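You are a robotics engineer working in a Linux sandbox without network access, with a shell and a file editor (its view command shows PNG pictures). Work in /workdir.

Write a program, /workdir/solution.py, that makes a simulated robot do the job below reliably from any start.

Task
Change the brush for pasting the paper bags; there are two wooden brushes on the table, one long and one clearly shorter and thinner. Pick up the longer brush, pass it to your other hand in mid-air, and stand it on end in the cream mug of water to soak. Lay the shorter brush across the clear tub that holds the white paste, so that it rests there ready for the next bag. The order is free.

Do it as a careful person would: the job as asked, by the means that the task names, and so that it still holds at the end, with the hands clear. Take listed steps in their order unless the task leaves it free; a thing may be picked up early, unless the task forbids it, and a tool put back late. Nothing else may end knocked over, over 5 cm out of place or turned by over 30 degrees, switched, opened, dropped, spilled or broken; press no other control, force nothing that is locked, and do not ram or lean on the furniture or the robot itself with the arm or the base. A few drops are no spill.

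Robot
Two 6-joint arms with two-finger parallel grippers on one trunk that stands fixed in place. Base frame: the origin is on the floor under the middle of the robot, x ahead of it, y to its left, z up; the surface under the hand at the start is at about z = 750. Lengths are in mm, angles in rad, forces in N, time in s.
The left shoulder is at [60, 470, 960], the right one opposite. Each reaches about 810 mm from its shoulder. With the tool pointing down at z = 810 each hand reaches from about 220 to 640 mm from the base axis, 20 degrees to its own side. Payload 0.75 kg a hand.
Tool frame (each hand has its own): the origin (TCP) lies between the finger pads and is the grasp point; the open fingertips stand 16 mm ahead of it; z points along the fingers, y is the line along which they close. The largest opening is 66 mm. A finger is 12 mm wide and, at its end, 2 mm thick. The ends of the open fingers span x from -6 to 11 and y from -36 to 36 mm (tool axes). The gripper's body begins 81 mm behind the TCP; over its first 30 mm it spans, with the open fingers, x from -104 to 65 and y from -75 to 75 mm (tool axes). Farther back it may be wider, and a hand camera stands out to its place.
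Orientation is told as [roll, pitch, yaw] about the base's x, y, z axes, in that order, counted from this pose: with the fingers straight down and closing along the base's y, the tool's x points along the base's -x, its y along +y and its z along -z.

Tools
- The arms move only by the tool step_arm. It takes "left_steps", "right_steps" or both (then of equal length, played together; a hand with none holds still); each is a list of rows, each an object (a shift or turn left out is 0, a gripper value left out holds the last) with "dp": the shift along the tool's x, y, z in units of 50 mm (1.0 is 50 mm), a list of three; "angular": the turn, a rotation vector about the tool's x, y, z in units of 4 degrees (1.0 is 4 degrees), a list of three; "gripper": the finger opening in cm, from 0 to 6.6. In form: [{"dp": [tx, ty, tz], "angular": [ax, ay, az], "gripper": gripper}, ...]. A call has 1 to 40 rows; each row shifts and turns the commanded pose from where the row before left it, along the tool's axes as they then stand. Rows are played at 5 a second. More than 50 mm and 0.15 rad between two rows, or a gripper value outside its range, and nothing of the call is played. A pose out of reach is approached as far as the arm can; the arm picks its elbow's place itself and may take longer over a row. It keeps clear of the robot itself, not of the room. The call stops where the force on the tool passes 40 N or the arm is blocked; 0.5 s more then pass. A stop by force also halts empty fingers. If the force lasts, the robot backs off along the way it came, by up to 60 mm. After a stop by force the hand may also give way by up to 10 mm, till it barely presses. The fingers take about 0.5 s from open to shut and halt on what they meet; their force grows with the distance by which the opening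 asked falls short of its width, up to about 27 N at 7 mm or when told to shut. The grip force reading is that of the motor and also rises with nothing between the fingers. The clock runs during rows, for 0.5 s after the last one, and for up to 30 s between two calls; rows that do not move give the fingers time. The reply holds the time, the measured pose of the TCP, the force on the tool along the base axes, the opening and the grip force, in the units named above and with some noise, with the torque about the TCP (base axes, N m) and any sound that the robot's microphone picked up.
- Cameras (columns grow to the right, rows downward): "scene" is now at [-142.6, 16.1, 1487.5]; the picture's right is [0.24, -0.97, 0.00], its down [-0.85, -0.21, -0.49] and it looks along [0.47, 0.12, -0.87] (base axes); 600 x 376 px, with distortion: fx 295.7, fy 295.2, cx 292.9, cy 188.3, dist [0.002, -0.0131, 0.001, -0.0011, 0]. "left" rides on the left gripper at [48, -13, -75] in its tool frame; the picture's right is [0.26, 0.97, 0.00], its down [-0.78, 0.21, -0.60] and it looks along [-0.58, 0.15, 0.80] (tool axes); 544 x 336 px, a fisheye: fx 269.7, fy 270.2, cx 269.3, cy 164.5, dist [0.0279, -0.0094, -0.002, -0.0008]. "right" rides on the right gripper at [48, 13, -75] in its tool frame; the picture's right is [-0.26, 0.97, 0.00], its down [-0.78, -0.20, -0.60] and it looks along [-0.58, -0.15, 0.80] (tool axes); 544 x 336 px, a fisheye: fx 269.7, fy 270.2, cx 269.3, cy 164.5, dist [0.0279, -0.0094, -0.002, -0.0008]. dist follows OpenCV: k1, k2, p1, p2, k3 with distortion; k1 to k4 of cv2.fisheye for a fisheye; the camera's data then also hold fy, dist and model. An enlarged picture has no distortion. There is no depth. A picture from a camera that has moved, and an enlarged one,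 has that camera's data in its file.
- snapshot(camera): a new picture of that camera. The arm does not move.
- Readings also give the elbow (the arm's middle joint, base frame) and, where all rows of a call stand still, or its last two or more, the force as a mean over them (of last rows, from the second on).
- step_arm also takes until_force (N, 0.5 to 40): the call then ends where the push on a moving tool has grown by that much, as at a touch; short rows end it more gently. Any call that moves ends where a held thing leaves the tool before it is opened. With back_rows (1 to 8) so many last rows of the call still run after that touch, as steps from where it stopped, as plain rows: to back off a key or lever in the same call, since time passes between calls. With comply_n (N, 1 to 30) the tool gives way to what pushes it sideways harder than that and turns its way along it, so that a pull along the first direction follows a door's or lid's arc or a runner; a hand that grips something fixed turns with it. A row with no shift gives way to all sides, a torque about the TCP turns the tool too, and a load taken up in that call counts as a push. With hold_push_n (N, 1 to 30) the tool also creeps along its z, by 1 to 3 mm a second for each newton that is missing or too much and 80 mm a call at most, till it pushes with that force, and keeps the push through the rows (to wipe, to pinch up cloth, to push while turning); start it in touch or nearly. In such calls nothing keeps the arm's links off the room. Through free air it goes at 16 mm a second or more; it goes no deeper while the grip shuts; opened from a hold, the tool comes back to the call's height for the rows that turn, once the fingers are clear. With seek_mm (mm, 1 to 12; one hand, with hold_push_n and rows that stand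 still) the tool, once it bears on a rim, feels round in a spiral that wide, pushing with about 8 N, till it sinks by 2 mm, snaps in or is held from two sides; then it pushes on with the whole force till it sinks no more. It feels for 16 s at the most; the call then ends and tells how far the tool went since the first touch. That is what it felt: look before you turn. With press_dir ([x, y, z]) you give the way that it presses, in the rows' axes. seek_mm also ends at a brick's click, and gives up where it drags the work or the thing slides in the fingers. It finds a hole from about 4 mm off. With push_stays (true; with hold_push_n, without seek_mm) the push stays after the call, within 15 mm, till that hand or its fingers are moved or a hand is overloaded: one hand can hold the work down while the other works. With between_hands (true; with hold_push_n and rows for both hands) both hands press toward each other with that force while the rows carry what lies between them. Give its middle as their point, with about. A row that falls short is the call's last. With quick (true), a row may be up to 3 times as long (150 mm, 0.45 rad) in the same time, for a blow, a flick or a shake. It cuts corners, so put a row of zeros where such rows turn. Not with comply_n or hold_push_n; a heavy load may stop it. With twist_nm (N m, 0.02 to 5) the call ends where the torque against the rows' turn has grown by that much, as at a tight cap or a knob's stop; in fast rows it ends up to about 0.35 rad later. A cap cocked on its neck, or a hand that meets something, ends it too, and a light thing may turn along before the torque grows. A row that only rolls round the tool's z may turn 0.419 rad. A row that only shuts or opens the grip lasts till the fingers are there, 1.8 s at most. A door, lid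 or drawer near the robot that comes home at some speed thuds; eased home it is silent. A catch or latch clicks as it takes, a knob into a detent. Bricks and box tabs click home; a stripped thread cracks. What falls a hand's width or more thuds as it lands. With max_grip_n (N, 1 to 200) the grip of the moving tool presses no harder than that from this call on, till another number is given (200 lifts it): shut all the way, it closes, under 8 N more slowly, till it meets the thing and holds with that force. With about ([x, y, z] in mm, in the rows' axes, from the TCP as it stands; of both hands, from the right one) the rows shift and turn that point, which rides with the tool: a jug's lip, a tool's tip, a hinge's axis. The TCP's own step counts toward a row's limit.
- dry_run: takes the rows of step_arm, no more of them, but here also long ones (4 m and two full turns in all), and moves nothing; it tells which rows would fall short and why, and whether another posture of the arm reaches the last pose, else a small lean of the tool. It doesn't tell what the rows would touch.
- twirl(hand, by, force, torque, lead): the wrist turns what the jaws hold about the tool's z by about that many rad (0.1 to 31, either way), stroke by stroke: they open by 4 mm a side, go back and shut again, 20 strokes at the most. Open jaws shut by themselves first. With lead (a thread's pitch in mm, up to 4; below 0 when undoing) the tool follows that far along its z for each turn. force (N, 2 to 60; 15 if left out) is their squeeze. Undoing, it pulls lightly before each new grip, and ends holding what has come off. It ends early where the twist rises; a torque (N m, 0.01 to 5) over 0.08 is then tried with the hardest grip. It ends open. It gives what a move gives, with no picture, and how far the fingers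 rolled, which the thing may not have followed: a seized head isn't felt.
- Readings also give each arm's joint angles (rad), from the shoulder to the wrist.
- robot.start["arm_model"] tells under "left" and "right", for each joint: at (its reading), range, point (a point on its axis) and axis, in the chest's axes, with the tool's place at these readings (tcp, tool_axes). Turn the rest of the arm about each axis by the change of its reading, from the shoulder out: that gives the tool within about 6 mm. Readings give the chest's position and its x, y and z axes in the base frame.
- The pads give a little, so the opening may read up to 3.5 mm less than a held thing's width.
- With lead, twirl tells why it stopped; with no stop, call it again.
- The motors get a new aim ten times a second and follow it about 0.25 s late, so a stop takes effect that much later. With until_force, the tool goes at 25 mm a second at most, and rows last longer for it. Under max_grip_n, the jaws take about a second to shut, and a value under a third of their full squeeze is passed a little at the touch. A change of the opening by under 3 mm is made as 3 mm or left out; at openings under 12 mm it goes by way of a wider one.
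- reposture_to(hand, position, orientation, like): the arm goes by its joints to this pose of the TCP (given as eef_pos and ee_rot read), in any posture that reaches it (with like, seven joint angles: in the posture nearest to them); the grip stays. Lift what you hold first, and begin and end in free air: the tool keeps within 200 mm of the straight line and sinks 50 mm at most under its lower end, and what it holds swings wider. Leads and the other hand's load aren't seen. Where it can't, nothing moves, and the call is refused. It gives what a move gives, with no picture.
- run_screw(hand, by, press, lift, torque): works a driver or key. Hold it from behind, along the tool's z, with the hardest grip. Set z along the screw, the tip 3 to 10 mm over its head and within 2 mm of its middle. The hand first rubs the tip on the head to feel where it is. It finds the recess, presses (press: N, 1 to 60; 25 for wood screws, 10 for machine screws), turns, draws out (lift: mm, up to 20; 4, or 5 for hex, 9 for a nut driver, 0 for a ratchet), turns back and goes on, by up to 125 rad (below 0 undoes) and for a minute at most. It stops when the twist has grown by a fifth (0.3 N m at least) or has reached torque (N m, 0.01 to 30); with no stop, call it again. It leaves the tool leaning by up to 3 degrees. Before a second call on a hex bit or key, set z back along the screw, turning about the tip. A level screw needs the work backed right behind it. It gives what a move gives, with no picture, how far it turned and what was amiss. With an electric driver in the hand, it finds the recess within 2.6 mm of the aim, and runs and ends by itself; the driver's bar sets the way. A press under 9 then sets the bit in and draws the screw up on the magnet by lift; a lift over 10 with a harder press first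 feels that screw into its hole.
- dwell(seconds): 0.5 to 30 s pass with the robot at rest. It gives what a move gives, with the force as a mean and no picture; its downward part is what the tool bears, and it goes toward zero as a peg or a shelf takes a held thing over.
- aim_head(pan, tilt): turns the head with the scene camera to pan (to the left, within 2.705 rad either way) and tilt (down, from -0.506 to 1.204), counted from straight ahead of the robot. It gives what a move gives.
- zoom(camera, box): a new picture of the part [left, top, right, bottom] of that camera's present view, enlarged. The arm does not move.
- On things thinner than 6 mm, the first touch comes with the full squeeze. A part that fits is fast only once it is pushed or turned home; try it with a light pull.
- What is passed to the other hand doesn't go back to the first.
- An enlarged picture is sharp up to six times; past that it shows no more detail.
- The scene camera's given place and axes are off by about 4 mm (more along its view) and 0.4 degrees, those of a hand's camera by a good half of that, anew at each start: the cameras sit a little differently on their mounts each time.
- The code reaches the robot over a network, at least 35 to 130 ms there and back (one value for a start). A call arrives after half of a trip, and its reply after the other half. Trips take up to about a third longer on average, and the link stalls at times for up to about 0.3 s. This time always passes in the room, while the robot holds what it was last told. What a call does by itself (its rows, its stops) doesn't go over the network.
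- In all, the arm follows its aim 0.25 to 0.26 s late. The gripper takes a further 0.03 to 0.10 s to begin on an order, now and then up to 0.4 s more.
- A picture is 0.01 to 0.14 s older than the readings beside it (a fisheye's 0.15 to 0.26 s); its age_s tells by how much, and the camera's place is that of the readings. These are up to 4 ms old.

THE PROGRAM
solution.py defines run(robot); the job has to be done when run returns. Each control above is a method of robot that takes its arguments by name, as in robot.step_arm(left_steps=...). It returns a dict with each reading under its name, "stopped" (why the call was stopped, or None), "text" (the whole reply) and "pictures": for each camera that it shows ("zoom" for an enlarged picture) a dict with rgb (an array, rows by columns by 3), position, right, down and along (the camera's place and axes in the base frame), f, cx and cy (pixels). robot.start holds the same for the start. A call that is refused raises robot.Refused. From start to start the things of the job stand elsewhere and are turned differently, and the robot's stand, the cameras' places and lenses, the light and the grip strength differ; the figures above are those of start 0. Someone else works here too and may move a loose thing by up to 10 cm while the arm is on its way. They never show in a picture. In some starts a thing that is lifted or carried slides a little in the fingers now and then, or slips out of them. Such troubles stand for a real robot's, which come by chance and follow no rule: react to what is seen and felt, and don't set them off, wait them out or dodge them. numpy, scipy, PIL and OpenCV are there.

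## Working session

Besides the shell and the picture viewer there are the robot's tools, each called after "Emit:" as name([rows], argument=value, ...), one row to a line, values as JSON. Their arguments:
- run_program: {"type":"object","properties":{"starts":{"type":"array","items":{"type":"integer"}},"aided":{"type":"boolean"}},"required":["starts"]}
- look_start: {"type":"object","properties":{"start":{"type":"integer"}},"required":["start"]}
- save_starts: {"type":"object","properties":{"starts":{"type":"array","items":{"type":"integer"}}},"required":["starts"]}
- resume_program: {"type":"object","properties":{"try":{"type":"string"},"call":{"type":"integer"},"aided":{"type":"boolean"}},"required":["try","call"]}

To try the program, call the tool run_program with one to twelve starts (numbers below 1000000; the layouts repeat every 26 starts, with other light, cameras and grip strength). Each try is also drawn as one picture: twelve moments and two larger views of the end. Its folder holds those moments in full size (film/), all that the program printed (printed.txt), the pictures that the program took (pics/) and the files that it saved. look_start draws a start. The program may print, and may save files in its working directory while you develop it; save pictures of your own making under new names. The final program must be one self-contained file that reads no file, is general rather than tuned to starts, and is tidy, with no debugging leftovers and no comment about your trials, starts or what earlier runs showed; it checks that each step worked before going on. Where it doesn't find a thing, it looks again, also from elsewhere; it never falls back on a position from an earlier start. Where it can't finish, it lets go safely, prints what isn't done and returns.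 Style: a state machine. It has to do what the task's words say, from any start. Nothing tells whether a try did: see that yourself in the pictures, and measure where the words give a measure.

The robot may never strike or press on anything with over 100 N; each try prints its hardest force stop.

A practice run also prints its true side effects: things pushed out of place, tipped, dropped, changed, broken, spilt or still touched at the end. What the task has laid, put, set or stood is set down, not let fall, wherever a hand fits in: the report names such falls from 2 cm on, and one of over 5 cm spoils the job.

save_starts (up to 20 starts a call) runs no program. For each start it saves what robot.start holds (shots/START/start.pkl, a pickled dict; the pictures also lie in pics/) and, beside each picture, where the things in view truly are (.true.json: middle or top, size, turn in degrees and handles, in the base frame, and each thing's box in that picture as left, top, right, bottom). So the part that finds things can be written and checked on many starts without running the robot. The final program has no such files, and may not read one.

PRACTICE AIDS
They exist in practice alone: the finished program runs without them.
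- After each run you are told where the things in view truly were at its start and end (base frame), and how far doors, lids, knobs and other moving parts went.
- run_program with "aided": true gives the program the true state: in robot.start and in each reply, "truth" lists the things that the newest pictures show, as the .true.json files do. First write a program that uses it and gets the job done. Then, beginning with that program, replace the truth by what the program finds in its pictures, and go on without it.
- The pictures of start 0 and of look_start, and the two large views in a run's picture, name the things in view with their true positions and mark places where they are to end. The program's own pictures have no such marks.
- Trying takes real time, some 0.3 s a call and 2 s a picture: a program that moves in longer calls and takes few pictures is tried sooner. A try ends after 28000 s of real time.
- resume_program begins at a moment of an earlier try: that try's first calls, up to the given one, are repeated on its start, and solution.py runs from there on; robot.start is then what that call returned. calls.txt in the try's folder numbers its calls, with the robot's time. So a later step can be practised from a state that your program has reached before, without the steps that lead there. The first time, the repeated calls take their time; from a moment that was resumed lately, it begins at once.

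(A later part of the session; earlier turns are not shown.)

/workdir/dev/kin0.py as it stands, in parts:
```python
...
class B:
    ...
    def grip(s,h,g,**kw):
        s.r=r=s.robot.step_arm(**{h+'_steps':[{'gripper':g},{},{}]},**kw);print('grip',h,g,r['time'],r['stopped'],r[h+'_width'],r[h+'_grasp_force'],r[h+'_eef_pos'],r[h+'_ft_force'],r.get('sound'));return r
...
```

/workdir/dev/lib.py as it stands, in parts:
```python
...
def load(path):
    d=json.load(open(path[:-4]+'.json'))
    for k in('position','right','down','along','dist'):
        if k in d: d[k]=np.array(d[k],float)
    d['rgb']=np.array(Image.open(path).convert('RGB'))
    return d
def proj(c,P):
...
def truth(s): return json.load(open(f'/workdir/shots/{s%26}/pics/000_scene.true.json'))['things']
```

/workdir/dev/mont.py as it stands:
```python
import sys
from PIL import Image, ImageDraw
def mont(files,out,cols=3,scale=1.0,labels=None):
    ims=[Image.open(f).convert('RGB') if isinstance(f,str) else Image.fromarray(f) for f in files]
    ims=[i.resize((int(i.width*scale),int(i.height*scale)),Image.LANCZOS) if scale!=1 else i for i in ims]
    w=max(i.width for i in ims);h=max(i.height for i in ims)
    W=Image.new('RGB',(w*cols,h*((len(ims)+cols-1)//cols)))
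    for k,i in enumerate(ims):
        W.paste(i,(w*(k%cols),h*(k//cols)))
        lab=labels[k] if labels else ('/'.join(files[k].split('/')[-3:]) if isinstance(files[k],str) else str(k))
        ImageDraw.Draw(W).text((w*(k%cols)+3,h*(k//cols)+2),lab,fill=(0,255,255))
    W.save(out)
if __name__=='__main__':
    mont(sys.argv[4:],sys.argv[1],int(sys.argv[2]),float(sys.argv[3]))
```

```bash
cd /workdir; head -5 runs/006_start12/printed.txt | cut -c1-100; P=runs/006_start12/pics; python3 dev/mont.py dev/v.png 3 1 $(ls $P/*.png | grep -v 000_)
```

```text
park 0 left 3.8 None err [ 2.4 -1.1 -3.2] [-0.1  0.6  0.1] F [11.3, -2.8, 0.8] w 65.9 0.1 [-0.16 -0.
park 0 right 3.8 None err [1.3 0.8 6.4] [ 0.7 -0.7 -0.5] F [-2.1, -2.9, 2.5] w 65.9 0.1 [ 1.    0.31
park 1 left 4.8 None err [-0.1  0.   0.6] [-0.2  0.1  0.1] F [14.3, -3.6, 7.4] w 65.9 0.1 [-0.15 -0.
park 1 right 4.8 None err [0.1 0.1 1.4] [ 0.2 -0.2  0.4] F [1.3, 1.6, 5.3] w 65.9 0.1 [ 1.    0.31  
grip right 6.6 6.0 None 65.9 0.0 [299.9, -100.1, 950.3] [-0.8, -0.2, 4.9] None
```

View /workdir/dev/v.png

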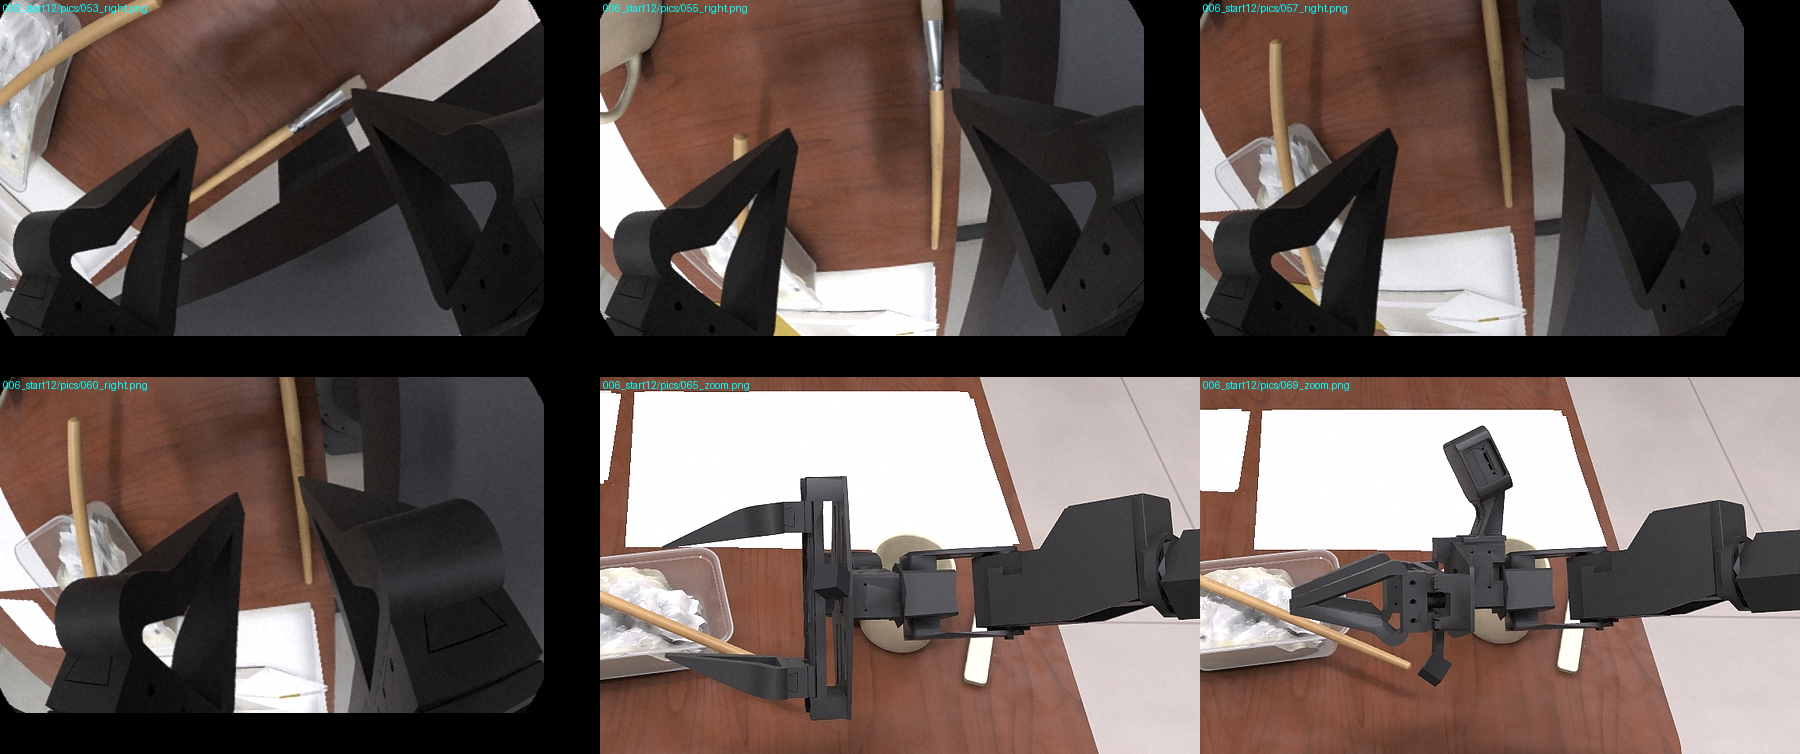

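```bash
cd /workdir && python3 - <<'E'
import sys; sys.path.insert(0,'/workdir/dev')
from lib import *
for s in (3,9,24):
    st=pickle.load(open(f'shots/{s}/start.pkl','rb')); print(s,st['left_joint angles'],st['right_joint angles'],st['left_ee_rot'])
def strip(f,s,name,k=4):
    c=load(f);t=[t for t in truth(s) if t['name']==name][0]
    a=np.radians(t['yaw']);u=np.array([np.cos(a),np.sin(a),0]);B=np.array(t['centre'])-u*t['size'][0]/2
    v=np.cross(u,B-c['position']);v/=np.linalg.norm(v)
    S,V=np.meshgrid(np.arange(-20,360,1/k),np.arange(-25,25,1/k))
    P=B+S[...,None]*u+V[...,None]*v
    m=proj(c,P.reshape(-1,3)).reshape(S.shape+(2,)).astype(np.float32)
    im=cv2.remap(c['rgb'],m[...,0],m[...,1],cv2.INTER_CUBIC)
    for x in range(0,360,20): im[:12 if x%100 else 25,(x+20)*k]=(0,255,0)
    return im
ims=[strip('runs/004_start0/pics/007_zoom.png',0,'paste brush'),strip('runs/004_start0/pics/009_left.png',0,'paste brush'),strip('runs/004_start0/pics/006_zoom.png',0,'narrow brush'),strip('runs/006_start12/pics/055_right.png',12,'narrow brush')]
mont(ims,'dev/v.png',1)
E
```

```text
3 [0.003, -0.909, 0.0, 2.756, -0.003, 1.1, -0.002] [0.0, -0.902, 0.0, 2.752, 0.0, 1.101, -0.002] [0.003, -0.197, -0.005]
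9 [0.002, -0.068, 0.0, 1.73, -0.002, 1.491, 0.002] [0.431, -0.454, 0.0, 1.759, 0.003, 1.841, 0.431] [0.002, 0.01, 0.0]
24 [-0.885, 0.056, 0.0, 1.381, -0.002, 1.744, -0.885] [0.916, 0.34, 0.0, 1.208, 0.0, 1.607, 0.915] [-0.028, 0.024, 0.0]
```

View /workdir/dev/v.png

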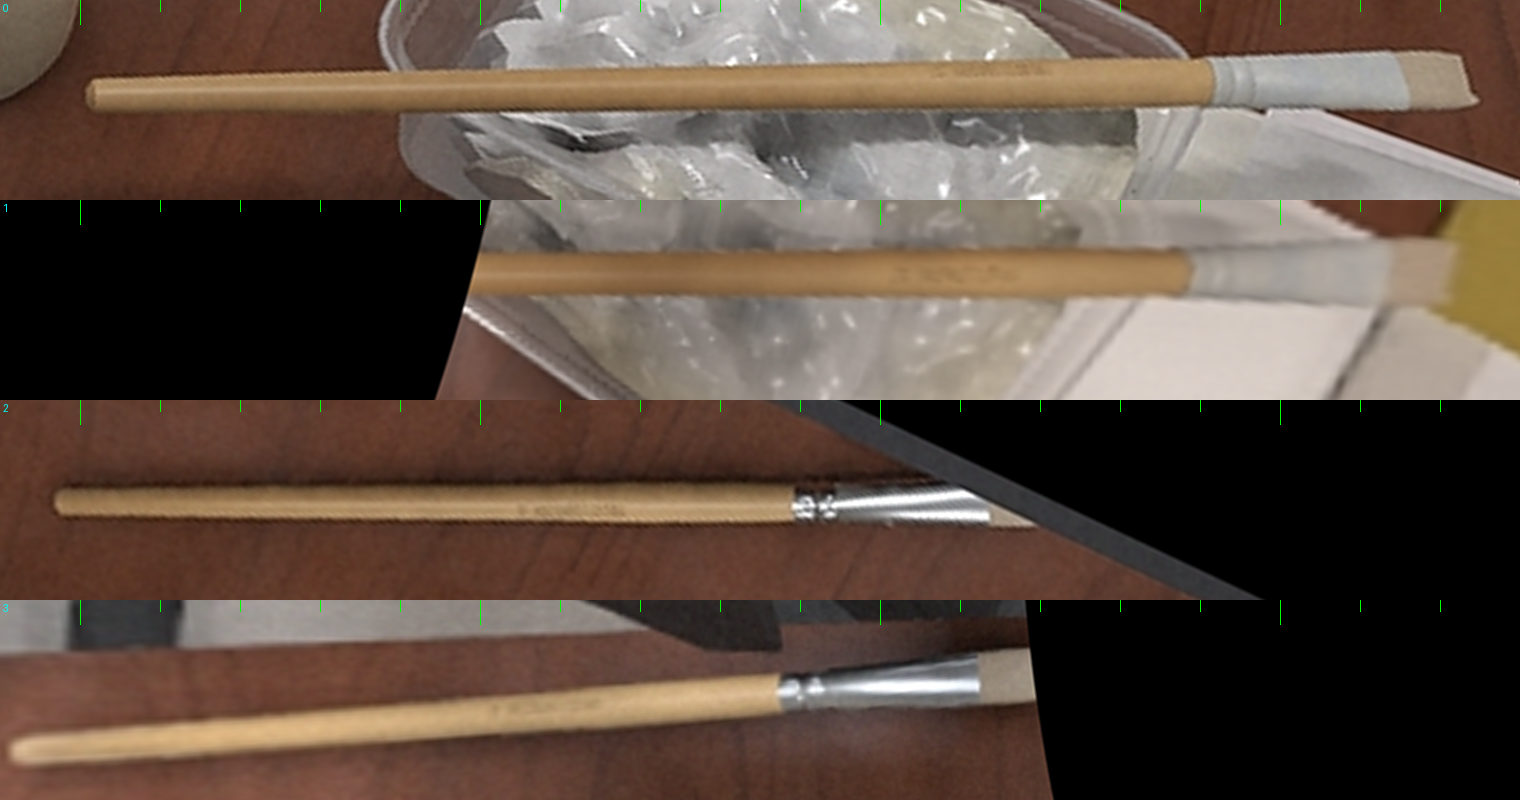

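```bash
mkdir -p /workdir/src && cd /workdir/src && cat > a_base.py <<'E'
"""Change the pasting brush.

The long brush is picked up, passed to the other hand and stood in the mug; the
narrow one is laid across the paste tub. Lengths are in mm, angles in rad, and
poses are 4 x 4 matrices in the base frame (most functions take stacks of them).
"""
from dataclasses import dataclass

import cv2
import numpy as np
from scipy import ndimage
from scipy.optimize import least_squares
from scipy.spatial.transform import Rotation

X, Y, Z = np.eye(3)
DEG = np.pi / 180
HANDS = ("left", "right")
OTHER = {"left": "right", "right": "left"}

# The things of the job.
TABLE = 750.0
MUG_RIM, MUG_FLOOR = TABLE + 95, TABLE + 8
MUG_RADIUS, MUG_BORE, MUG_HANDLE = 39.0, 35.0, 78.0
TUB_RIM, PASTE_TOP = TABLE + 56, TABLE + 46
TUB_HALF, TUB_CORNER = np.array([89.0, 60.0]), 16.0


@dataclass(frozen=True)
class Kind:
    """A brush. Its frame has the origin at the butt and x towards the bristles."""
    name: str
    length: float
    wood: float
    balance: float
    diameters: tuple  # of the wooden handle, at equal steps from the butt to the ferrule

    def radius(self, s):
        steps = np.linspace(0, self.wood, len(self.diameters))
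        return np.interp(s, steps, self.diameters) / 2


LONG = Kind("long brush", 341.0, 280.0, 190.0, (7.6, 8.8, 10.0, 11.2, 12.2, 11.8))
NARROW = Kind("narrow brush", 248.0, 185.0, 135.0, (6.2, 7.0, 7.9, 8.8, 9.5, 8.8))

# The robot.
SHOULDER = {"left": np.array([60.0, 470.0, 960.0]), "right": np.array([60.0, -470.0, 960.0])}
UPPER_ARM, FOREARM, WRIST_TO_TCP, ELBOW_OFFSET = 305.9, 300.0, 200.0, 0.1974
JOINT_LOW = np.array([-2.0, -1.5, 0.5, -2.85, 0.25, -2.9])
JOINT_HIGH = np.array([2.0, 1.17, 2.9, 2.85, 2.05, 2.9])
PLATE_FRONT, PLATE_BOTTOM, PLATE_TOP = 175.0, 790.0, 831.0
FINGERTIP, WIDE_OPEN = 16.0, 66.0
TOOL_DOWN = np.diag([-1.0, 1.0, -1.0])


class Trouble(Exception):
    """A step did not work out."""


# ---------------------------------------------------------------- geometry

def unit(v):
    return v / np.maximum(np.linalg.norm(v, axis=-1, keepdims=True), 1e-9)


def dot(a, b):
    return np.sum(a * b, axis=-1)


def heading(angle):
    return np.stack([np.cos(angle), np.sin(angle), np.zeros_like(angle)], axis=-1)


def scaled(amount, v):
    return np.asarray(amount, float)[..., None] * v


def pose_of(rotation, origin):
    origin = np.asarray(origin, float)
    pose = np.zeros(np.broadcast_shapes(rotation.shape[:-2], origin.shape[:-1]) + (4, 4))
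    pose[..., :3, :3], pose[..., :3, 3], pose[..., 3, 3] = rotation, origin, 1
    return pose


def shift(offset):
    return pose_of(np.eye(3), offset)


def turn(axis, angle):
    angle = np.asarray(angle, float)[..., None, None]
    skew = np.cross(np.eye(3), axis)
    return pose_of(np.eye(3) + np.sin(angle) * skew + (1 - np.cos(angle)) * skew @ skew, np.zeros(3))


def frame(origin, x, z_hint=-Z):
    """The pose with this x axis whose z axis is nearest to z_hint."""
    x = unit(x)
    y = unit(np.cross(z_hint, x))
    return pose_of(np.stack(np.broadcast_arrays(x, y, np.cross(x, y)), axis=-1), origin)


def inverse(pose):
    rotation = np.swapaxes(pose[..., :3, :3], -1, -2)
    return pose_of(rotation, -(rotation @ pose[..., :3, 3:])[..., 0])


def place(pose):
    return pose[..., :3, 3]


def axis_of(pose, index=0):
    return pose[..., :3, index]


def along(brush, s):
    """The point of a brush at s from its butt."""
    return place(brush) + scaled(s, axis_of(brush))


def carry(pose, points):
    return points @ np.swapaxes(pose[..., :3, :3], -1, -2) + place(pose)[..., None, :]


def twist(a, b):
    """The rotation vector from pose a to pose b, in a's axes."""
    return Rotation.from_matrix(a[:3, :3].T @ b[:3, :3]).as_rotvec()


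def gap(a, b):
    return np.linalg.norm(place(a) - place(b), axis=-1)


def between(a, b, shares):
    """Poses on the straight way from a to b."""
    rotations = a[:3, :3] @ Rotation.from_rotvec(scaled(shares, twist(a, b))).as_matrix()
    return pose_of(rotations, place(a) + scaled(shares, place(b) - place(a)))


def combinations(*options):
    return [grid.ravel() for grid in np.meshgrid(*options, indexing="ij")]


# ---------------------------------------------------------------- arm model

def solve_joints(hand, pose):
    """The joint angles for a pose of the TCP, with the elbow up and the wrist bent forward."""
    wrist = place(pose) - WRIST_TO_TCP * axis_of(pose, 2) - SHOULDER[hand]
    waist = np.arctan2(wrist[..., 1], wrist[..., 0])
    cosine = (dot(wrist, wrist) - UPPER_ARM ** 2 - FOREARM ** 2) / (2 * UPPER_ARM * FOREARM)
    bend = np.arccos(np.clip(cosine, -1, 1))
    upper = (np.arctan2(np.hypot(wrist[..., 0], wrist[..., 1]), wrist[..., 2])
             - np.arctan2(FOREARM * np.sin(bend), UPPER_ARM + FOREARM * np.cos(bend)))
    rest = turn(Y, -upper - bend) @ turn(Z, -waist) @ pose
    return np.stack([waist, upper - ELBOW_OFFSET, bend + ELBOW_OFFSET,
                     np.arctan2(rest[..., 1, 2], rest[..., 0, 2]),
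                     np.arccos(np.clip(rest[..., 2, 2], -1, 1)),
                     np.arctan2(rest[..., 2, 1], -rest[..., 2, 0])], axis=-1)


def links(hand, joints):
    """The elbow, the wrist and the TCP's pose at these joint angles."""
    q = np.moveaxis(joints, -1, 0)
    upper = shift(SHOULDER[hand]) @ turn(Z, q[0]) @ turn(Y, q[1] + ELBOW_OFFSET)
    elbow = upper @ shift(UPPER_ARM * Z) @ turn(Y, q[2] - ELBOW_OFFSET)
    wrist = elbow @ shift(FOREARM * Z) @ turn(Z, q[3]) @ turn(Y, q[4]) @ turn(Z, q[5])
    return place(elbow), place(wrist), wrist @ shift(WRIST_TO_TCP * Z)


def strain(joints):
    """A cost that grows towards the joints' limits, the stretched arm and the straight wrist."""
    room = np.minimum(joints - JOINT_LOW, JOINT_HIGH - joints)
    cost = np.sum(np.clip(1 - room / np.array([0.3, 0.2, 0.35, 0.4, 0.35, 0.35]), 0, None) ** 2, -1)
    return np.where(room.min(-1) < 0, np.inf, 3 * cost)


FINGER_BALLS = np.array([[2, 1, 3, 7], [-3, 4, -13, 8], [7, 4, -13, 8], [-10, 7, -30, 10],
                         [14, 7, -30, 10], [-15, 8, -52, 11], [18, 8, -52, 11]], float)
BODY_BALLS = np.array([[x, y, -86, 15] for x in (-15, 15) for y in (-62, -31, 0, 31, 62)]
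                      + [[-82, 0, -95, 30], [-45, 0, -100, 20], [50, 0, -76, 20],
                         [-10, 0, -120, 32], [0, 0, -160, 35]], float)


def tool_balls(opening):
    """Balls (x, y, z, radius) that fill the gripper, in the tool frame."""
    finger = FINGER_BALLS + [0, opening / 2, 0, 0]
    return np.concatenate([finger, finger * [1, -1, 1, 1], BODY_BALLS])


def brush_balls(kind, brush):
    points = carry(brush, scaled(np.linspace(0, kind.length, 20), X))
    return np.concatenate([points, np.full(points.shape[:-1] + (1,), 5.0)], axis=-1)


def arm_balls(hand, joints, tool):
    """Balls that fill the arm and what is given in its tool frame, in the base frame."""
    elbow, wrist, tcp = links(hand, joints)
    elbow, wrist = elbow[..., None, :], wrist[..., None, :]
    shares = np.linspace(0, 1, 7)[:, None]
    points = np.concatenate([carry(tcp, tool[..., :3]), wrist + shares * (elbow - wrist),
                             elbow + shares[1:3] * (SHOULDER[hand] - elbow)], axis=-2)
    radii = np.concatenate([np.broadcast_to(tool[..., 3], points.shape[:-2] + tool.shape[-2:-1]),
                            np.full(points.shape[:-2] + (9,), 45.0)], axis=-1)
    return np.concatenate([points, radii[..., None]], axis=-1)


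# ---------------------------------------------------------------- obstacles
# An obstacle is a function that gives the distance of points from it.

def outside(*excess):
    excess = np.stack(excess, axis=-1)
    return np.linalg.norm(np.maximum(excess, 0), axis=-1) + np.minimum(excess.max(-1), 0)


def table_top(points):
    return points[..., 2] - TABLE


def base_plate(points):
    height = np.maximum(points[..., 2] - PLATE_TOP, PLATE_BOTTOM - points[..., 2])
    return outside(points[..., 0] - PLATE_FRONT, height)


def post(centre, radius, top):
    return lambda p: outside(np.linalg.norm(p[..., :2] - centre[:2], axis=-1) - radius, p[..., 2] - top)


def heap(balls):
    return lambda p: np.min([np.linalg.norm(p - ball[:3], axis=-1) - ball[3] for ball in balls], axis=0)


def rod(kind, brush):
    def distance(points):
        s = np.clip(dot(points - place(brush), axis_of(brush)), 0, kind.length)
        return np.linalg.norm(points - along(brush, s), axis=-1) - 6
    return distance


def beyond_rim(tub, points):
    """How far points lie outside the tub's outline, seen from above."""
    x, y = np.moveaxis(np.abs((points - place(tub)) @ tub[:3, :2]) - TUB_HALF + TUB_CORNER, -1, 0)
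    return outside(x, y) - TUB_CORNER


def tub_body(tub):
    return lambda points: outside(beyond_rim(tub, points), points[..., 2] - TUB_RIM)


def mug_body(mug):
    """The mug's frame stands on the middle of its rim, with x towards the handle."""
    return [post(place(mug), MUG_RADIUS + 2, MUG_RIM),
            post(along(mug, 58), MUG_HANDLE - 58, MUG_RIM - 8)]


FIXTURES = [table_top, base_plate] + [post(SHOULDER[hand], radius, top) for hand in HANDS
                                      for radius, top in ((112, 865), (70, 1000))]


def clearances(balls, obstacles):
    return np.stack([np.min(obstacle(balls[..., :3]) - balls[..., 3], axis=-1)
                     for obstacle in obstacles], axis=-1)


def crowding(balls, obstacles, wanted=20.0):
    """A cost that grows as the balls come near an obstacle, and is infinite within one."""
    room = clearances(balls, obstacles)
    cost = np.sum(np.clip(1 - room / wanted, 0, None) ** 2, axis=-1)
    return np.where(room.min(-1) < 0, np.inf, 3 * cost)


def awkwardness(hand, poses, tool, obstacles, wanted=20.0):
    """The cost of each of a stack of poses; tool holds the same balls for all, or a set for each."""
    joints = solve_joints(hand, poses)
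    cost = strain(joints)
    free = np.isfinite(cost)
    balls = arm_balls(hand, joints[free], tool if tool.ndim == 2 else tool[free])
    cost[free] += crowding(balls, obstacles, wanted)
    return cost

E
cat > c_plan.py <<'E'

# ---------------------------------------------------------------- planning
# A grip is the pose of a brush in the tool frame.

PICK_OPENING, RELEASE_OPENING = 38.0, 24.0
HOVER = 65.0
GRIP_SPACING = 70.0
LEAN = 28 * DEG


@dataclass
class Plan:
    hand: str
    pose: np.ndarray
    grip: np.ndarray
    cost: float


def make_grip(s, side, slant, depth):
    """The brush crosses the fingers at s, depth ahead of the TCP, its bristles towards side * x."""
    direction = scaled(side * np.cos(slant), X) + scaled(np.sin(slant), Z)
    return frame(scaled(depth, Z) - scaled(s, direction), direction, Z)


def held_at(grip):
    """How far from its butt the fingers hold a brush."""
    return -grip[..., 0, 3] / grip[..., 0, 0]


def backed_off(poses, distance=HOVER):
    return poses @ shift(-distance * Z)


def raised(poses, height):
    return shift(height * Z) @ poses


def cheapest(hand, poses, grips, costs):
    best = np.argmin(costs)
    return Plan(hand, poses[best], np.broadcast_to(grips, poses.shape)[best], costs[best])


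def lies_on_table(kind, brush):
    return along(brush, kind.wood / 2)[2] < TABLE + 20


def pick_options(hand, kind, brush, obstacles, best_at, span):
    """Poses, grips and costs for taking a lying brush within span, best at best_at from its butt."""
    s, side, slant, roll = combinations(np.arange(span[0], span[1] + 1, 10.0), (-1, 1),
                                        np.arange(-30, 31, 15) * DEG, np.arange(-60, 61, 4) * DEG)
    height = along(brush, s)[:, 2] - TABLE
    grips = make_grip(s, side, slant, np.clip(FINGERTIP - height + 6 * (height > 15), 0, FINGERTIP))
    poses = frame(place(brush), axis_of(brush)) @ turn(X, roll) @ inverse(grips)
    tool = tool_balls(PICK_OPENING)
    obstacles = [lambda points: table_top(points) + 12] + obstacles[1:]
    costs = (awkwardness(hand, poses, tool, obstacles, 12.0)
             + awkwardness(hand, backed_off(poses), tool, obstacles, 12.0) / 2
             + (roll / np.where(height < 15, 13 * DEG, 30 * DEG)) ** 2 + (slant / (25 * DEG)) ** 2
             + ((s - best_at) / 30) ** 2 + 0.7 * (side > 0))
    return poses, grips, costs


def plan_pick(hand, kind, brush, obstacles, best_at, span):
    return cheapest(hand, *pick_options(hand, kind, brush, obstacles, best_at, span))


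def receiving_grip(grip):
    s = held_at(grip)
    return make_grip(s + GRIP_SPACING if s < 115 else min(s - GRIP_SPACING, 110), -1, 0.0, -3.0)


def plan_meeting(giver, grip, joints, spot, obstacles):
    """Where the giver offers the long brush, near spot, and where the other hand takes it."""
    taker, taken = OTHER[giver], receiving_grip(grip)
    x, y, z, yaw, roll = combinations(np.arange(320, 521, 40), np.arange(-160, 161, 40), (TABLE + 180, TABLE + 215),
                                      np.r_[-45:46:15, 135:226:15] * DEG, np.arange(45, 86, 20) * DEG)
    direction = heading(yaw)
    brush = frame(np.stack([x, y, z], -1) - held_at(taken) * direction, direction)
    inward = np.sign(direction[:, 0]) * (-1 if giver == "left" else 1)
    offer = brush @ turn(X, inward * roll) @ inverse(grip)
    take = brush @ turn(X, inward * (roll - 135 * DEG)) @ inverse(taken)
    tool = tool_balls(WIDE_OPEN)
    costs = crowding(brush_balls(LONG, brush), obstacles, 50.0)
    for hand, poses in ((giver, offer), (taker, take)):
        costs += awkwardness(hand, poses, tool, obstacles, 35.0) + strain(solve_joints(hand, backed_off(poses, 90)))
    costs += (dot(*[along(brush, LONG.balance)[:, :2] - spot[:2]] * 2) / 150 ** 2 + (z - TABLE) / 100
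              + np.linalg.norm(solve_joints(giver, offer) - joints, axis=-1) / 2)
    return cheapest(giver, offer, grip, costs), cheapest(taker, take, taken, costs)


def in_mug(mug, towards, lean):
    """The long brush with its bristles on the mug's floor, leaning evenly across the middle."""
    direction = -np.sin(lean) * towards - np.cos(lean) * Z
    tip = place(mug) + (MUG_RIM - MUG_FLOOR) * (-Z - np.tan(lean) / 2 * towards)
    return frame(tip - LONG.length * direction, direction, towards)


def over_mug(brush, mug, height):
    """The brush moved so that its bristles are this high over the middle of the mug."""
    return shift(place(mug) + height * Z - along(brush, LONG.length)) @ brush


def blocked_view(balls, eye, targets):
    """The share of the targets that the balls hide from the eye."""
    rays = unit(targets - eye)
    offsets = balls[..., None, :3] - eye
    miss = np.linalg.norm(np.cross(offsets, rays[..., None, :, :]), axis=-1)
    nearer = np.linalg.norm(offsets, axis=-1) < np.linalg.norm(targets - eye, axis=-1)[..., None, :]
    return np.any((miss < balls[..., None, 3] + 6) & nearer, axis=-2).mean(-1)


def plan_stand(hand, grip, mug, obstacles, eye, joints=None, keep_free=None):
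    """The pose that leans the long brush in the mug, out of the way of the balls keep_free."""
    towards, roll = combinations(np.arange(0, 360, 15) * DEG, np.arange(0, 360, 10) * DEG)
    brush = in_mug(mug, heading(towards), LEAN)
    hovering = over_mug(brush, mug, 35)
    poses, above = [b @ turn(X, roll) @ inverse(grip) for b in (brush, hovering)]
    tool = tool_balls(WIDE_OPEN)
    costs = (awkwardness(hand, poses, tool, obstacles, 30.0) + awkwardness(hand, above, tool, obstacles)
             + awkwardness(hand, backed_off(poses, 80), tool, obstacles, 30.0) / 2)
    free = np.isfinite(costs)
    targets = np.concatenate([carry(hovering[free], scaled(np.linspace(170, LONG.length, 6), X)),
                              np.broadcast_to(place(mug), (free.sum(), 2, 3))], axis=1)
    costs[free] += 10 * blocked_view(arm_balls(hand, solve_joints(hand, above[free]), tool), eye, targets)
    costs += 2 * dot(axis_of(brush), unit(place(mug) - eye)).clip(0.8, 1) * 10 - 16
    costs += 3 * np.clip(0.6 - dot(axis_of(brush), unit(place(mug) - eye)), 0, None)
    if joints is not None:
        costs += np.linalg.norm(solve_joints(hand, above) - joints, axis=-1) / 2
    if keep_free is not None:
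        resting = brush_balls(LONG, in_mug(mug, heading(towards), LEAN + 6 * DEG))
        costs += 10 * np.clip(1 - clearances(resting, [heap(keep_free)])[:, 0] / 110, 0, None) ** 2
    return cheapest(hand, poses, grip, costs)


def plan_lay(hand, grip, tub, obstacles):
    """The pose that lays the narrow brush across the tub."""
    yaw, flip, roll, aside = combinations(np.arange(-45, 46, 15) * DEG, (-90 * DEG, 90 * DEG),
                                          np.arange(-45, 46, 7.5) * DEG, (-20.0, 0.0, 20.0))
    direction = axis_of(tub @ turn(Z, yaw + flip))
    middle = along(tub, aside * (np.abs(yaw) < 20 * DEG)) + NARROW.radius(NARROW.balance) * Z
    poses = frame(middle - NARROW.balance * direction, direction) @ turn(X, roll) @ inverse(grip)
    tool = tool_balls(RELEASE_OPENING)
    obstacles = obstacles + [tub_body(raised(tub, 0)), ][:0]
    costs = (awkwardness(hand, poses, tool, obstacles) + awkwardness(hand, raised(poses, HOVER), tool, obstacles)
             + (yaw / (40 * DEG)) ** 2 + (roll / (25 * DEG)) ** 2 + (aside / 30) ** 2)
    return cheapest(hand, poses, grip, costs)


def plan_narrow(brush, tub, obstacles, hands=HANDS):
    """The pick of the narrow brush that also suits laying it down, and that laying."""
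    best = None
    for hand in hands:
        poses, grips, costs = pick_options(hand, NARROW, brush, obstacles[hand] + [tub_body(tub)],
                                           NARROW.balance, (85, 175))
        for side in (-1, 1):
            pick = cheapest(hand, poses, grips, np.where(grips[:, 0, 0] * side > 0, costs, np.inf))
            lay = plan_lay(hand, pick.grip, tub, obstacles[hand])
            if best is None or pick.cost + lay.cost < best[0].cost + best[1].cost:
                best = pick, lay
    return best


def plan_route(hand, start, goal, tool, obstacles):
    """Poses on a free way from start to goal, or None. Joints move evenly between waypoints."""
    first, last = solve_joints(hand, start), solve_joints(hand, goal)
    ends = clearances(arm_balls(hand, np.array([first, last]), tool), obstacles)
    needed = np.minimum(ends.min(0) - 2, 25)
    lifts = [[solve_joints(hand, raised(pose, height)) for height in (0, 50, 110)] for pose in (start, goal)]
    detours = [[a, b] for a in lifts[0] for b in lifts[1]]
    random = np.random.default_rng(0)
    spread = np.array([0.4, 0.4, 0.4, 0.6, 0.4, 0.8])
    for _ in range(150):
        via = np.clip((first + last) / 2 + spread * random.normal(size=6), JOINT_LOW, JOINT_HIGH)
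        detours.append([lifts[0][random.integers(3)], via, lifts[1][random.integers(3)]])
    best, best_cost = None, np.inf
    for detour in detours:
        waypoints = np.array([first] + detour + [last])
        steps = np.linalg.norm(np.diff(waypoints, axis=0) * [2, 2, 1.5, 0.7, 1, 0.7], axis=1)
        if steps.sum() >= best_cost:
            continue
        marks = np.r_[0, np.cumsum(steps)]
        samples = np.linspace(0, marks[-1], int(marks[-1] / 0.04) + 2)
        joints = np.stack([np.interp(samples, marks, q) for q in waypoints.T], axis=-1)
        if np.any(joints < np.minimum(JOINT_LOW, first) - 1e-6) or np.any(joints > np.maximum(JOINT_HIGH, first) + 1e-6):
            continue
        room = clearances(arm_balls(hand, joints, tool), obstacles).min(0)
        cost = steps.sum() + np.sum(np.clip(np.minimum(ends.min(0), 50) - room, 0, None)) / 25
        if np.all(room >= needed) and cost < best_cost:
            best, best_cost = joints, cost
    return None if best is None else links(hand, best)[2]

E
cat > ../dev/plantest.py <<'E'
import sys,time; sys.path.insert(0,'/workdir/dev')
from lib import *
exec(open('/workdir/src/a_base.py').read()+open('/workdir/src/c_plan.py').read())
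np.set_printoptions(precision=2,suppress=True,linewidth=200)
def world(things):
    T={t['name']:t for t in things}
    def br(n,k):
        u=heading(np.array(T[n]['yaw']*DEG)); return frame(np.array(T[n]['centre'])-u*k.length/2,u)
    u=heading(np.array(T['mug']['yaw']*DEG)); c=np.array(T['mug']['centre'])-19*u; c[2]=MUG_RIM
    t=np.array(T['paste tub']['centre']); t[2]=TUB_RIM
    return br('paste brush',LONG),br('narrow brush',NARROW),frame(c,u,Z),frame(t,heading(np.array(T['paste tub']['yaw']*DEG)),Z)
def desc(p):
    z=axis_of(p.pose,2)
    return f"{p.hand[0]} c{p.cost:5.1f} s{held_at(p.grip):4.0f} {p.grip[0,0]:+.2f} tilt{np.degrees(np.arccos(-z[2])):3.0f}"
if __name__=='__main__':
  eye=np.array([-133,0,1495.])
  for s in range(26):
    t0=time.time()
    L,N,mug,tub=world(truth(s))
    obs=FIXTURES+mug_body(mug)
    picks=[plan_pick(h,LONG,L,obs+[tub_body(tub)],45,(30,200)) for h in HANDS]
    st=[plan_stand(OTHER[p.hand],receiving_grip(p.grip),mug,obs+[tub_body(tub)],eye) for p in picks]
    i=int(np.argmin([a.cost+b.cost for a,b in zip(picks,st)])); p=picks[i]
    o,t=plan_meeting(p.hand,p.grip,solve_joints(p.hand,p.pose),(place(tub)+place(mug))/2,obs+[tub_body(tub)])
    pn,ln=plan_narrow(N,tub,{h:obs for h in HANDS})
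    kf=np.concatenate([arm_balls(pn.hand,solve_joints(pn.hand,q),tool_balls(66)) for q in(pn.pose,ln.pose,raised(pn.pose,110),raised(ln.pose,70))])
    S=plan_stand(t.hand,t.grip,mug,obs+[tub_body(tub)],eye,solve_joints(t.hand,t.pose),kf)
    u=axis_of(S.pose@S.grip);uo=axis_of(o.pose@o.grip)
    print(s,'|',desc(p),f'(alt {picks[1-i].cost:.0f}+{st[1-i].cost:.0f})','| meet',f'{o.cost:.1f}',place(t.pose).round(),round(np.degrees(np.arctan2(uo[1],uo[0]))),'| stand',desc(S),'lean',round(np.degrees(np.arctan2(-u[1],-u[0]))),solve_joints(S.hand,S.pose)[2:],'| N',desc(pn),desc(ln),f'{time.time()-t0:.1f}s')
E
cd .. && python3 dev/plantest.py
```

```text
0 | l c  0.1 s  50 -1.00 tilt  8 (alt 0+0) | meet 2.8 [ 318. -117.  965.] 30 | stand r c  2.4 s 120 -1.00 tilt 85 lean 15 [1.64 1.66 1.35 1.34] | N l c  0.2 s 125 -1.00 tilt  0 l c  0.0 s 125 -1.00 tilt  0 1.2s
1 | l c  0.0 s  50 -1.00 tilt  4 (alt 0+1) | meet 2.7 [ 318. -117.  965.] 30 | stand r c  1.6 s 120 -1.00 tilt104 lean -60 [2.31 2.4  1.57 0.65] | N l c  0.7 s 135 +1.00 tilt  0 l c  0.0 s 135 +1.00 tilt  0 1.2s
2 | l c  0.0 s  40 -1.00 tilt  0 (alt 0+0) | meet 3.0 [358. -77. 965.] 30 | stand r c  1.3 s 110 -1.00 tilt108 lean -60 [2.1  2.45 1.54 0.68] | N l c  0.1 s 135 -1.00 tilt  4 l c  0.0 s 135 -1.00 tilt  0 1.1s
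3 | l c  0.1 s  40 -1.00 tilt  8 (alt 5+0) | meet 3.1 [401. 162. 928.] 165 | stand r c  2.5 s 110 -1.00 tilt 85 lean -60 [ 1.1  -1.87  0.82 -0.58] | N l c  0.9 s 125 +1.00 tilt  4 l c  0.0 s 125 +1.00 tilt  0 1.1s
4 | l c  0.0 s  40 -1.00 tilt  0 (alt 0+0) | meet 2.8 [318. -77. 965.] 30 | stand r c  2.4 s 110 -1.00 tilt108 lean -60 [2.24 2.33 1.64 0.65] | N l c  1.2 s 145 -0.97 tilt 16 l c  0.0 s 145 -0.97 tilt 15 1.1s
5 | l c  0.1 s  50 -1.00 tilt  4 (alt 0+0) | meet 2.9 [398. -77. 965.] 30 | stand r c  1.3 s 120 -1.00 tilt111 lean -75 [1.98 2.47 1.58 0.63] | N l c  0.4 s 135 -0.97 tilt 15 l c  0.0 s 135 -0.97 tilt 15 1.1s
6 | l c  0.0 s  40 -1.00 tilt  0 (alt 0+0) | meet 3.2 [358. -77. 965.] 30 | stand r c  1.4 s 110 -1.00 tilt114 lean -120 [1.89 2.15 1.73 0.21] | N l c  0.1 s 135 -1.00 tilt  4 l c  0.0 s 135 -1.00 tilt  0 1.0s
7 | l c  1.1 s  50 -0.97 tilt 28 (alt 0+inf) | meet 2.7 [ 359. -157.  930.] 15 | stand r c  1.6 s 120 -1.00 tilt108 lean -75 [2.08 2.33 1.59 0.71] | N l c  0.1 s 125 -1.00 tiltnan l c  0.5 s 125 -1.00 tilt 15 0.9s
8 | l c  0.1 s  50 -1.00 tilt  8 (alt 0+0) | meet 2.7 [ 318. -117.  965.] 30 | stand r c  2.1 s 120 -1.00 tilt 85 lean 15 [1.8  1.62 1.4  1.27] | N l c  1.3 s 115 -0.97 tilt 17 l c  0.0 s 115 -0.97 tilt 15 1.3s
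9 | l c  5.3 s  50 -1.00 tilt 44 (alt 0+inf) | meet 2.9 [ 320. -157.  930.] 0 | stand r c  2.0 s 120 -1.00 tilt 90 lean -15 [2.47 1.49 1.6  0.87] | N r c  0.0 s 135 -1.00 tilt  0 r c  0.0 s 135 -1.00 tilt  0 1.3s
10 | l c  0.1 s  50 -1.00 tilt  4 (alt 0+0) | meet 2.8 [398. -77. 965.] 30 | stand r c  1.6 s 120 -1.00 tilt111 lean -75 [2.1  2.4  1.66 0.6 ] | N l c  0.0 s 135 -1.00 tiltnan l c  0.0 s 135 -1.00 tilt  0 1.0s
11 | l c  0.0 s  40 -1.00 tilt  0 (alt 0+1) | meet 2.9 [398. -77. 965.] 30 | stand r c  1.3 s 110 -1.00 tilt111 lean -75 [1.97 2.47 1.56 0.65] | N l c  0.9 s 135 +1.00 tilt  4 l c  0.0 s 135 +1.00 tilt  0 1.0s
12 | l c  0.1 s  50 -1.00 tilt  8 (alt 0+1) | meet 2.8 [ 318. -117.  930.] 30 | stand r c  1.7 s 120 -1.00 tilt104 lean -60 [2.19 2.29 1.55 0.74] | N l c  0.2 s 135 -1.00 tilt  4 l c  0.0 s 135 -1.00 tilt  0 1.4s
13 | l c  0.0 s  50 -1.00 tilt  4 (alt 1+1) | meet 3.1 [479.   3. 965.] 15 | stand r c  1.0 s 120 -1.00 tilt116 lean -90 [1.72 2.46 1.59 0.57] | N l c  0.5 s 135 -0.97 tilt 16 l c  0.0 s 135 -0.97 tilt 15 1.0s
14 | l c  0.0 s  40 -1.00 tilt  0 (alt 0+0) | meet 3.1 [358. -77. 965.] 30 | stand r c  1.4 s 110 -1.00 tilt111 lean -60 [2.01 2.34 1.63 0.68] | N l c  0.1 s 135 -1.00 tilt  4 l c  0.0 s 135 -1.00 tilt  0 1.1s
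15 | l c  1.1 s  50 -0.97 tilt 28 (alt 0+inf) | meet 2.6 [ 399. -117.  930.] 15 | stand r c  1.6 s 120 -1.00 tilt111 lean -90 [2.11 2.42 1.66 0.59] | N r c  0.0 s 135 -1.00 tiltnan r c  1.4 s 135 -1.00 tilt 23 0.9s
16 | l c  0.1 s  50 -1.00 tilt  8 (alt 0+2) | meet 2.7 [ 359. -157.  930.] 15 | stand r c  1.6 s 120 -1.00 tilt108 lean -75 [2.16 2.45 1.59 0.63] | N l c  0.2 s 145 -1.00 tilt  4 l c  0.0 s 145 -1.00 tilt  0 1.0s
17 | l c  0.0 s  50 -1.00 tilt  4 (alt 1+1) | meet 3.0 [479. -77. 930.] 15 | stand r c  0.9 s 120 -1.00 tilt116 lean -120 [1.58 2.21 1.66 0.41] | N l c  0.0 s 135 -1.00 tilt  0 l c  0.0 s 135 -1.00 tilt  0 0.9s
18 | l c  0.1 s  50 -1.00 tilt  4 (alt 0+0) | meet 2.9 [ 439. -117.  930.] 15 | stand r c  1.3 s 120 -1.00 tilt114 lean -135 [1.91 2.23 1.71 0.15] | N l c  0.6 s 145 -0.97 tilt 16 l c  0.0 s 145 -0.97 tilt 15 0.9s
19 | l c  0.0 s  40 -1.00 tilt  0 (alt 0+0) | meet 2.9 [318. -77. 965.] 30 | stand r c  1.4 s 110 -1.00 tilt108 lean -60 [2.13 2.46 1.55 0.66] | N l c  0.4 s 135 -1.00 tilt  8 l c  0.0 s 135 -1.00 tilt  0 1.4s
20 | l c  0.0 s  40 -1.00 tilt  0 (alt 0+0) | meet 3.0 [358. -77. 965.] 30 | stand r c  1.7 s 110 -1.00 tilt111 lean -60 [2.09 2.32 1.66 0.65] | N l c  0.8 s 135 +1.00 tilt  4 l c  0.0 s 135 +1.00 tilt  0 1.4s
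21 | l c  0.0 s  40 -1.00 tilt  0 (alt 0+1) | meet 3.0 [398. -77. 965.] 30 | stand r c  1.2 s 110 -1.00 tilt116 lean -90 [1.9  2.42 1.67 0.54] | N l c  0.8 s 135 +1.00 tilt  4 l c  0.0 s 135 +1.00 tilt  0 1.1s
22 | l c  0.1 s  50 -1.00 tilt  8 (alt 0+1) | meet 2.8 [ 318. -157.  930.] 30 | stand r c  2.0 s 120 -1.00 tilt 76 lean 30 [1.48 1.52 1.2  1.48] | N l c  0.1 s 125 -1.00 tilt  0 l c  0.0 s 125 -1.00 tilt  0 1.1s
23 | l c  0.1 s  50 -1.00 tilt  8 (alt 0+1) | meet 2.7 [ 318. -117.  965.] 30 | stand r c  1.6 s 120 -1.00 tilt 72 lean 45 [1.64 1.42 1.24 1.4 ] | N l c  0.4 s 135 -0.97 tilt 15 l c  0.0 s 135 -0.97 tilt 15 1.1s
24 | l c  0.7 s  50 -1.00 tilt 24 (alt 5+2) | meet 3.0 [520.   3. 930.] 0 | stand r c  0.8 s 120 -1.00 tilt116 lean -135 [1.33 2.41 1.43 0.39] | N l c  2.1 s 135 -0.97 tilt 22 l c  0.6 s 135 -0.97 tilt 21 0.7s
25 | l c  0.0 s  40 -1.00 tilt  0 (alt 0+0) | meet 3.0 [358. -77. 965.] 30 | stand r c  1.2 s 110 -1.00 tilt114 lean -75 [1.94 2.4  1.64 0.61] | N l c  0.1 s 135 -1.00 tilt  4 l c  0.0 s 135 -1.00 tilt  0 1.1s/workdir/dev/plantest.py:14: RuntimeWarning: invalid value encountered in arccos
  return f"{p.hand[0]} c{p.cost:5.1f} s{held_at(p.grip):4.0f} {p.grip[0,0]:+.2f} tilt{np.degrees(np.arccos(-z[2])):3.0f}"
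```

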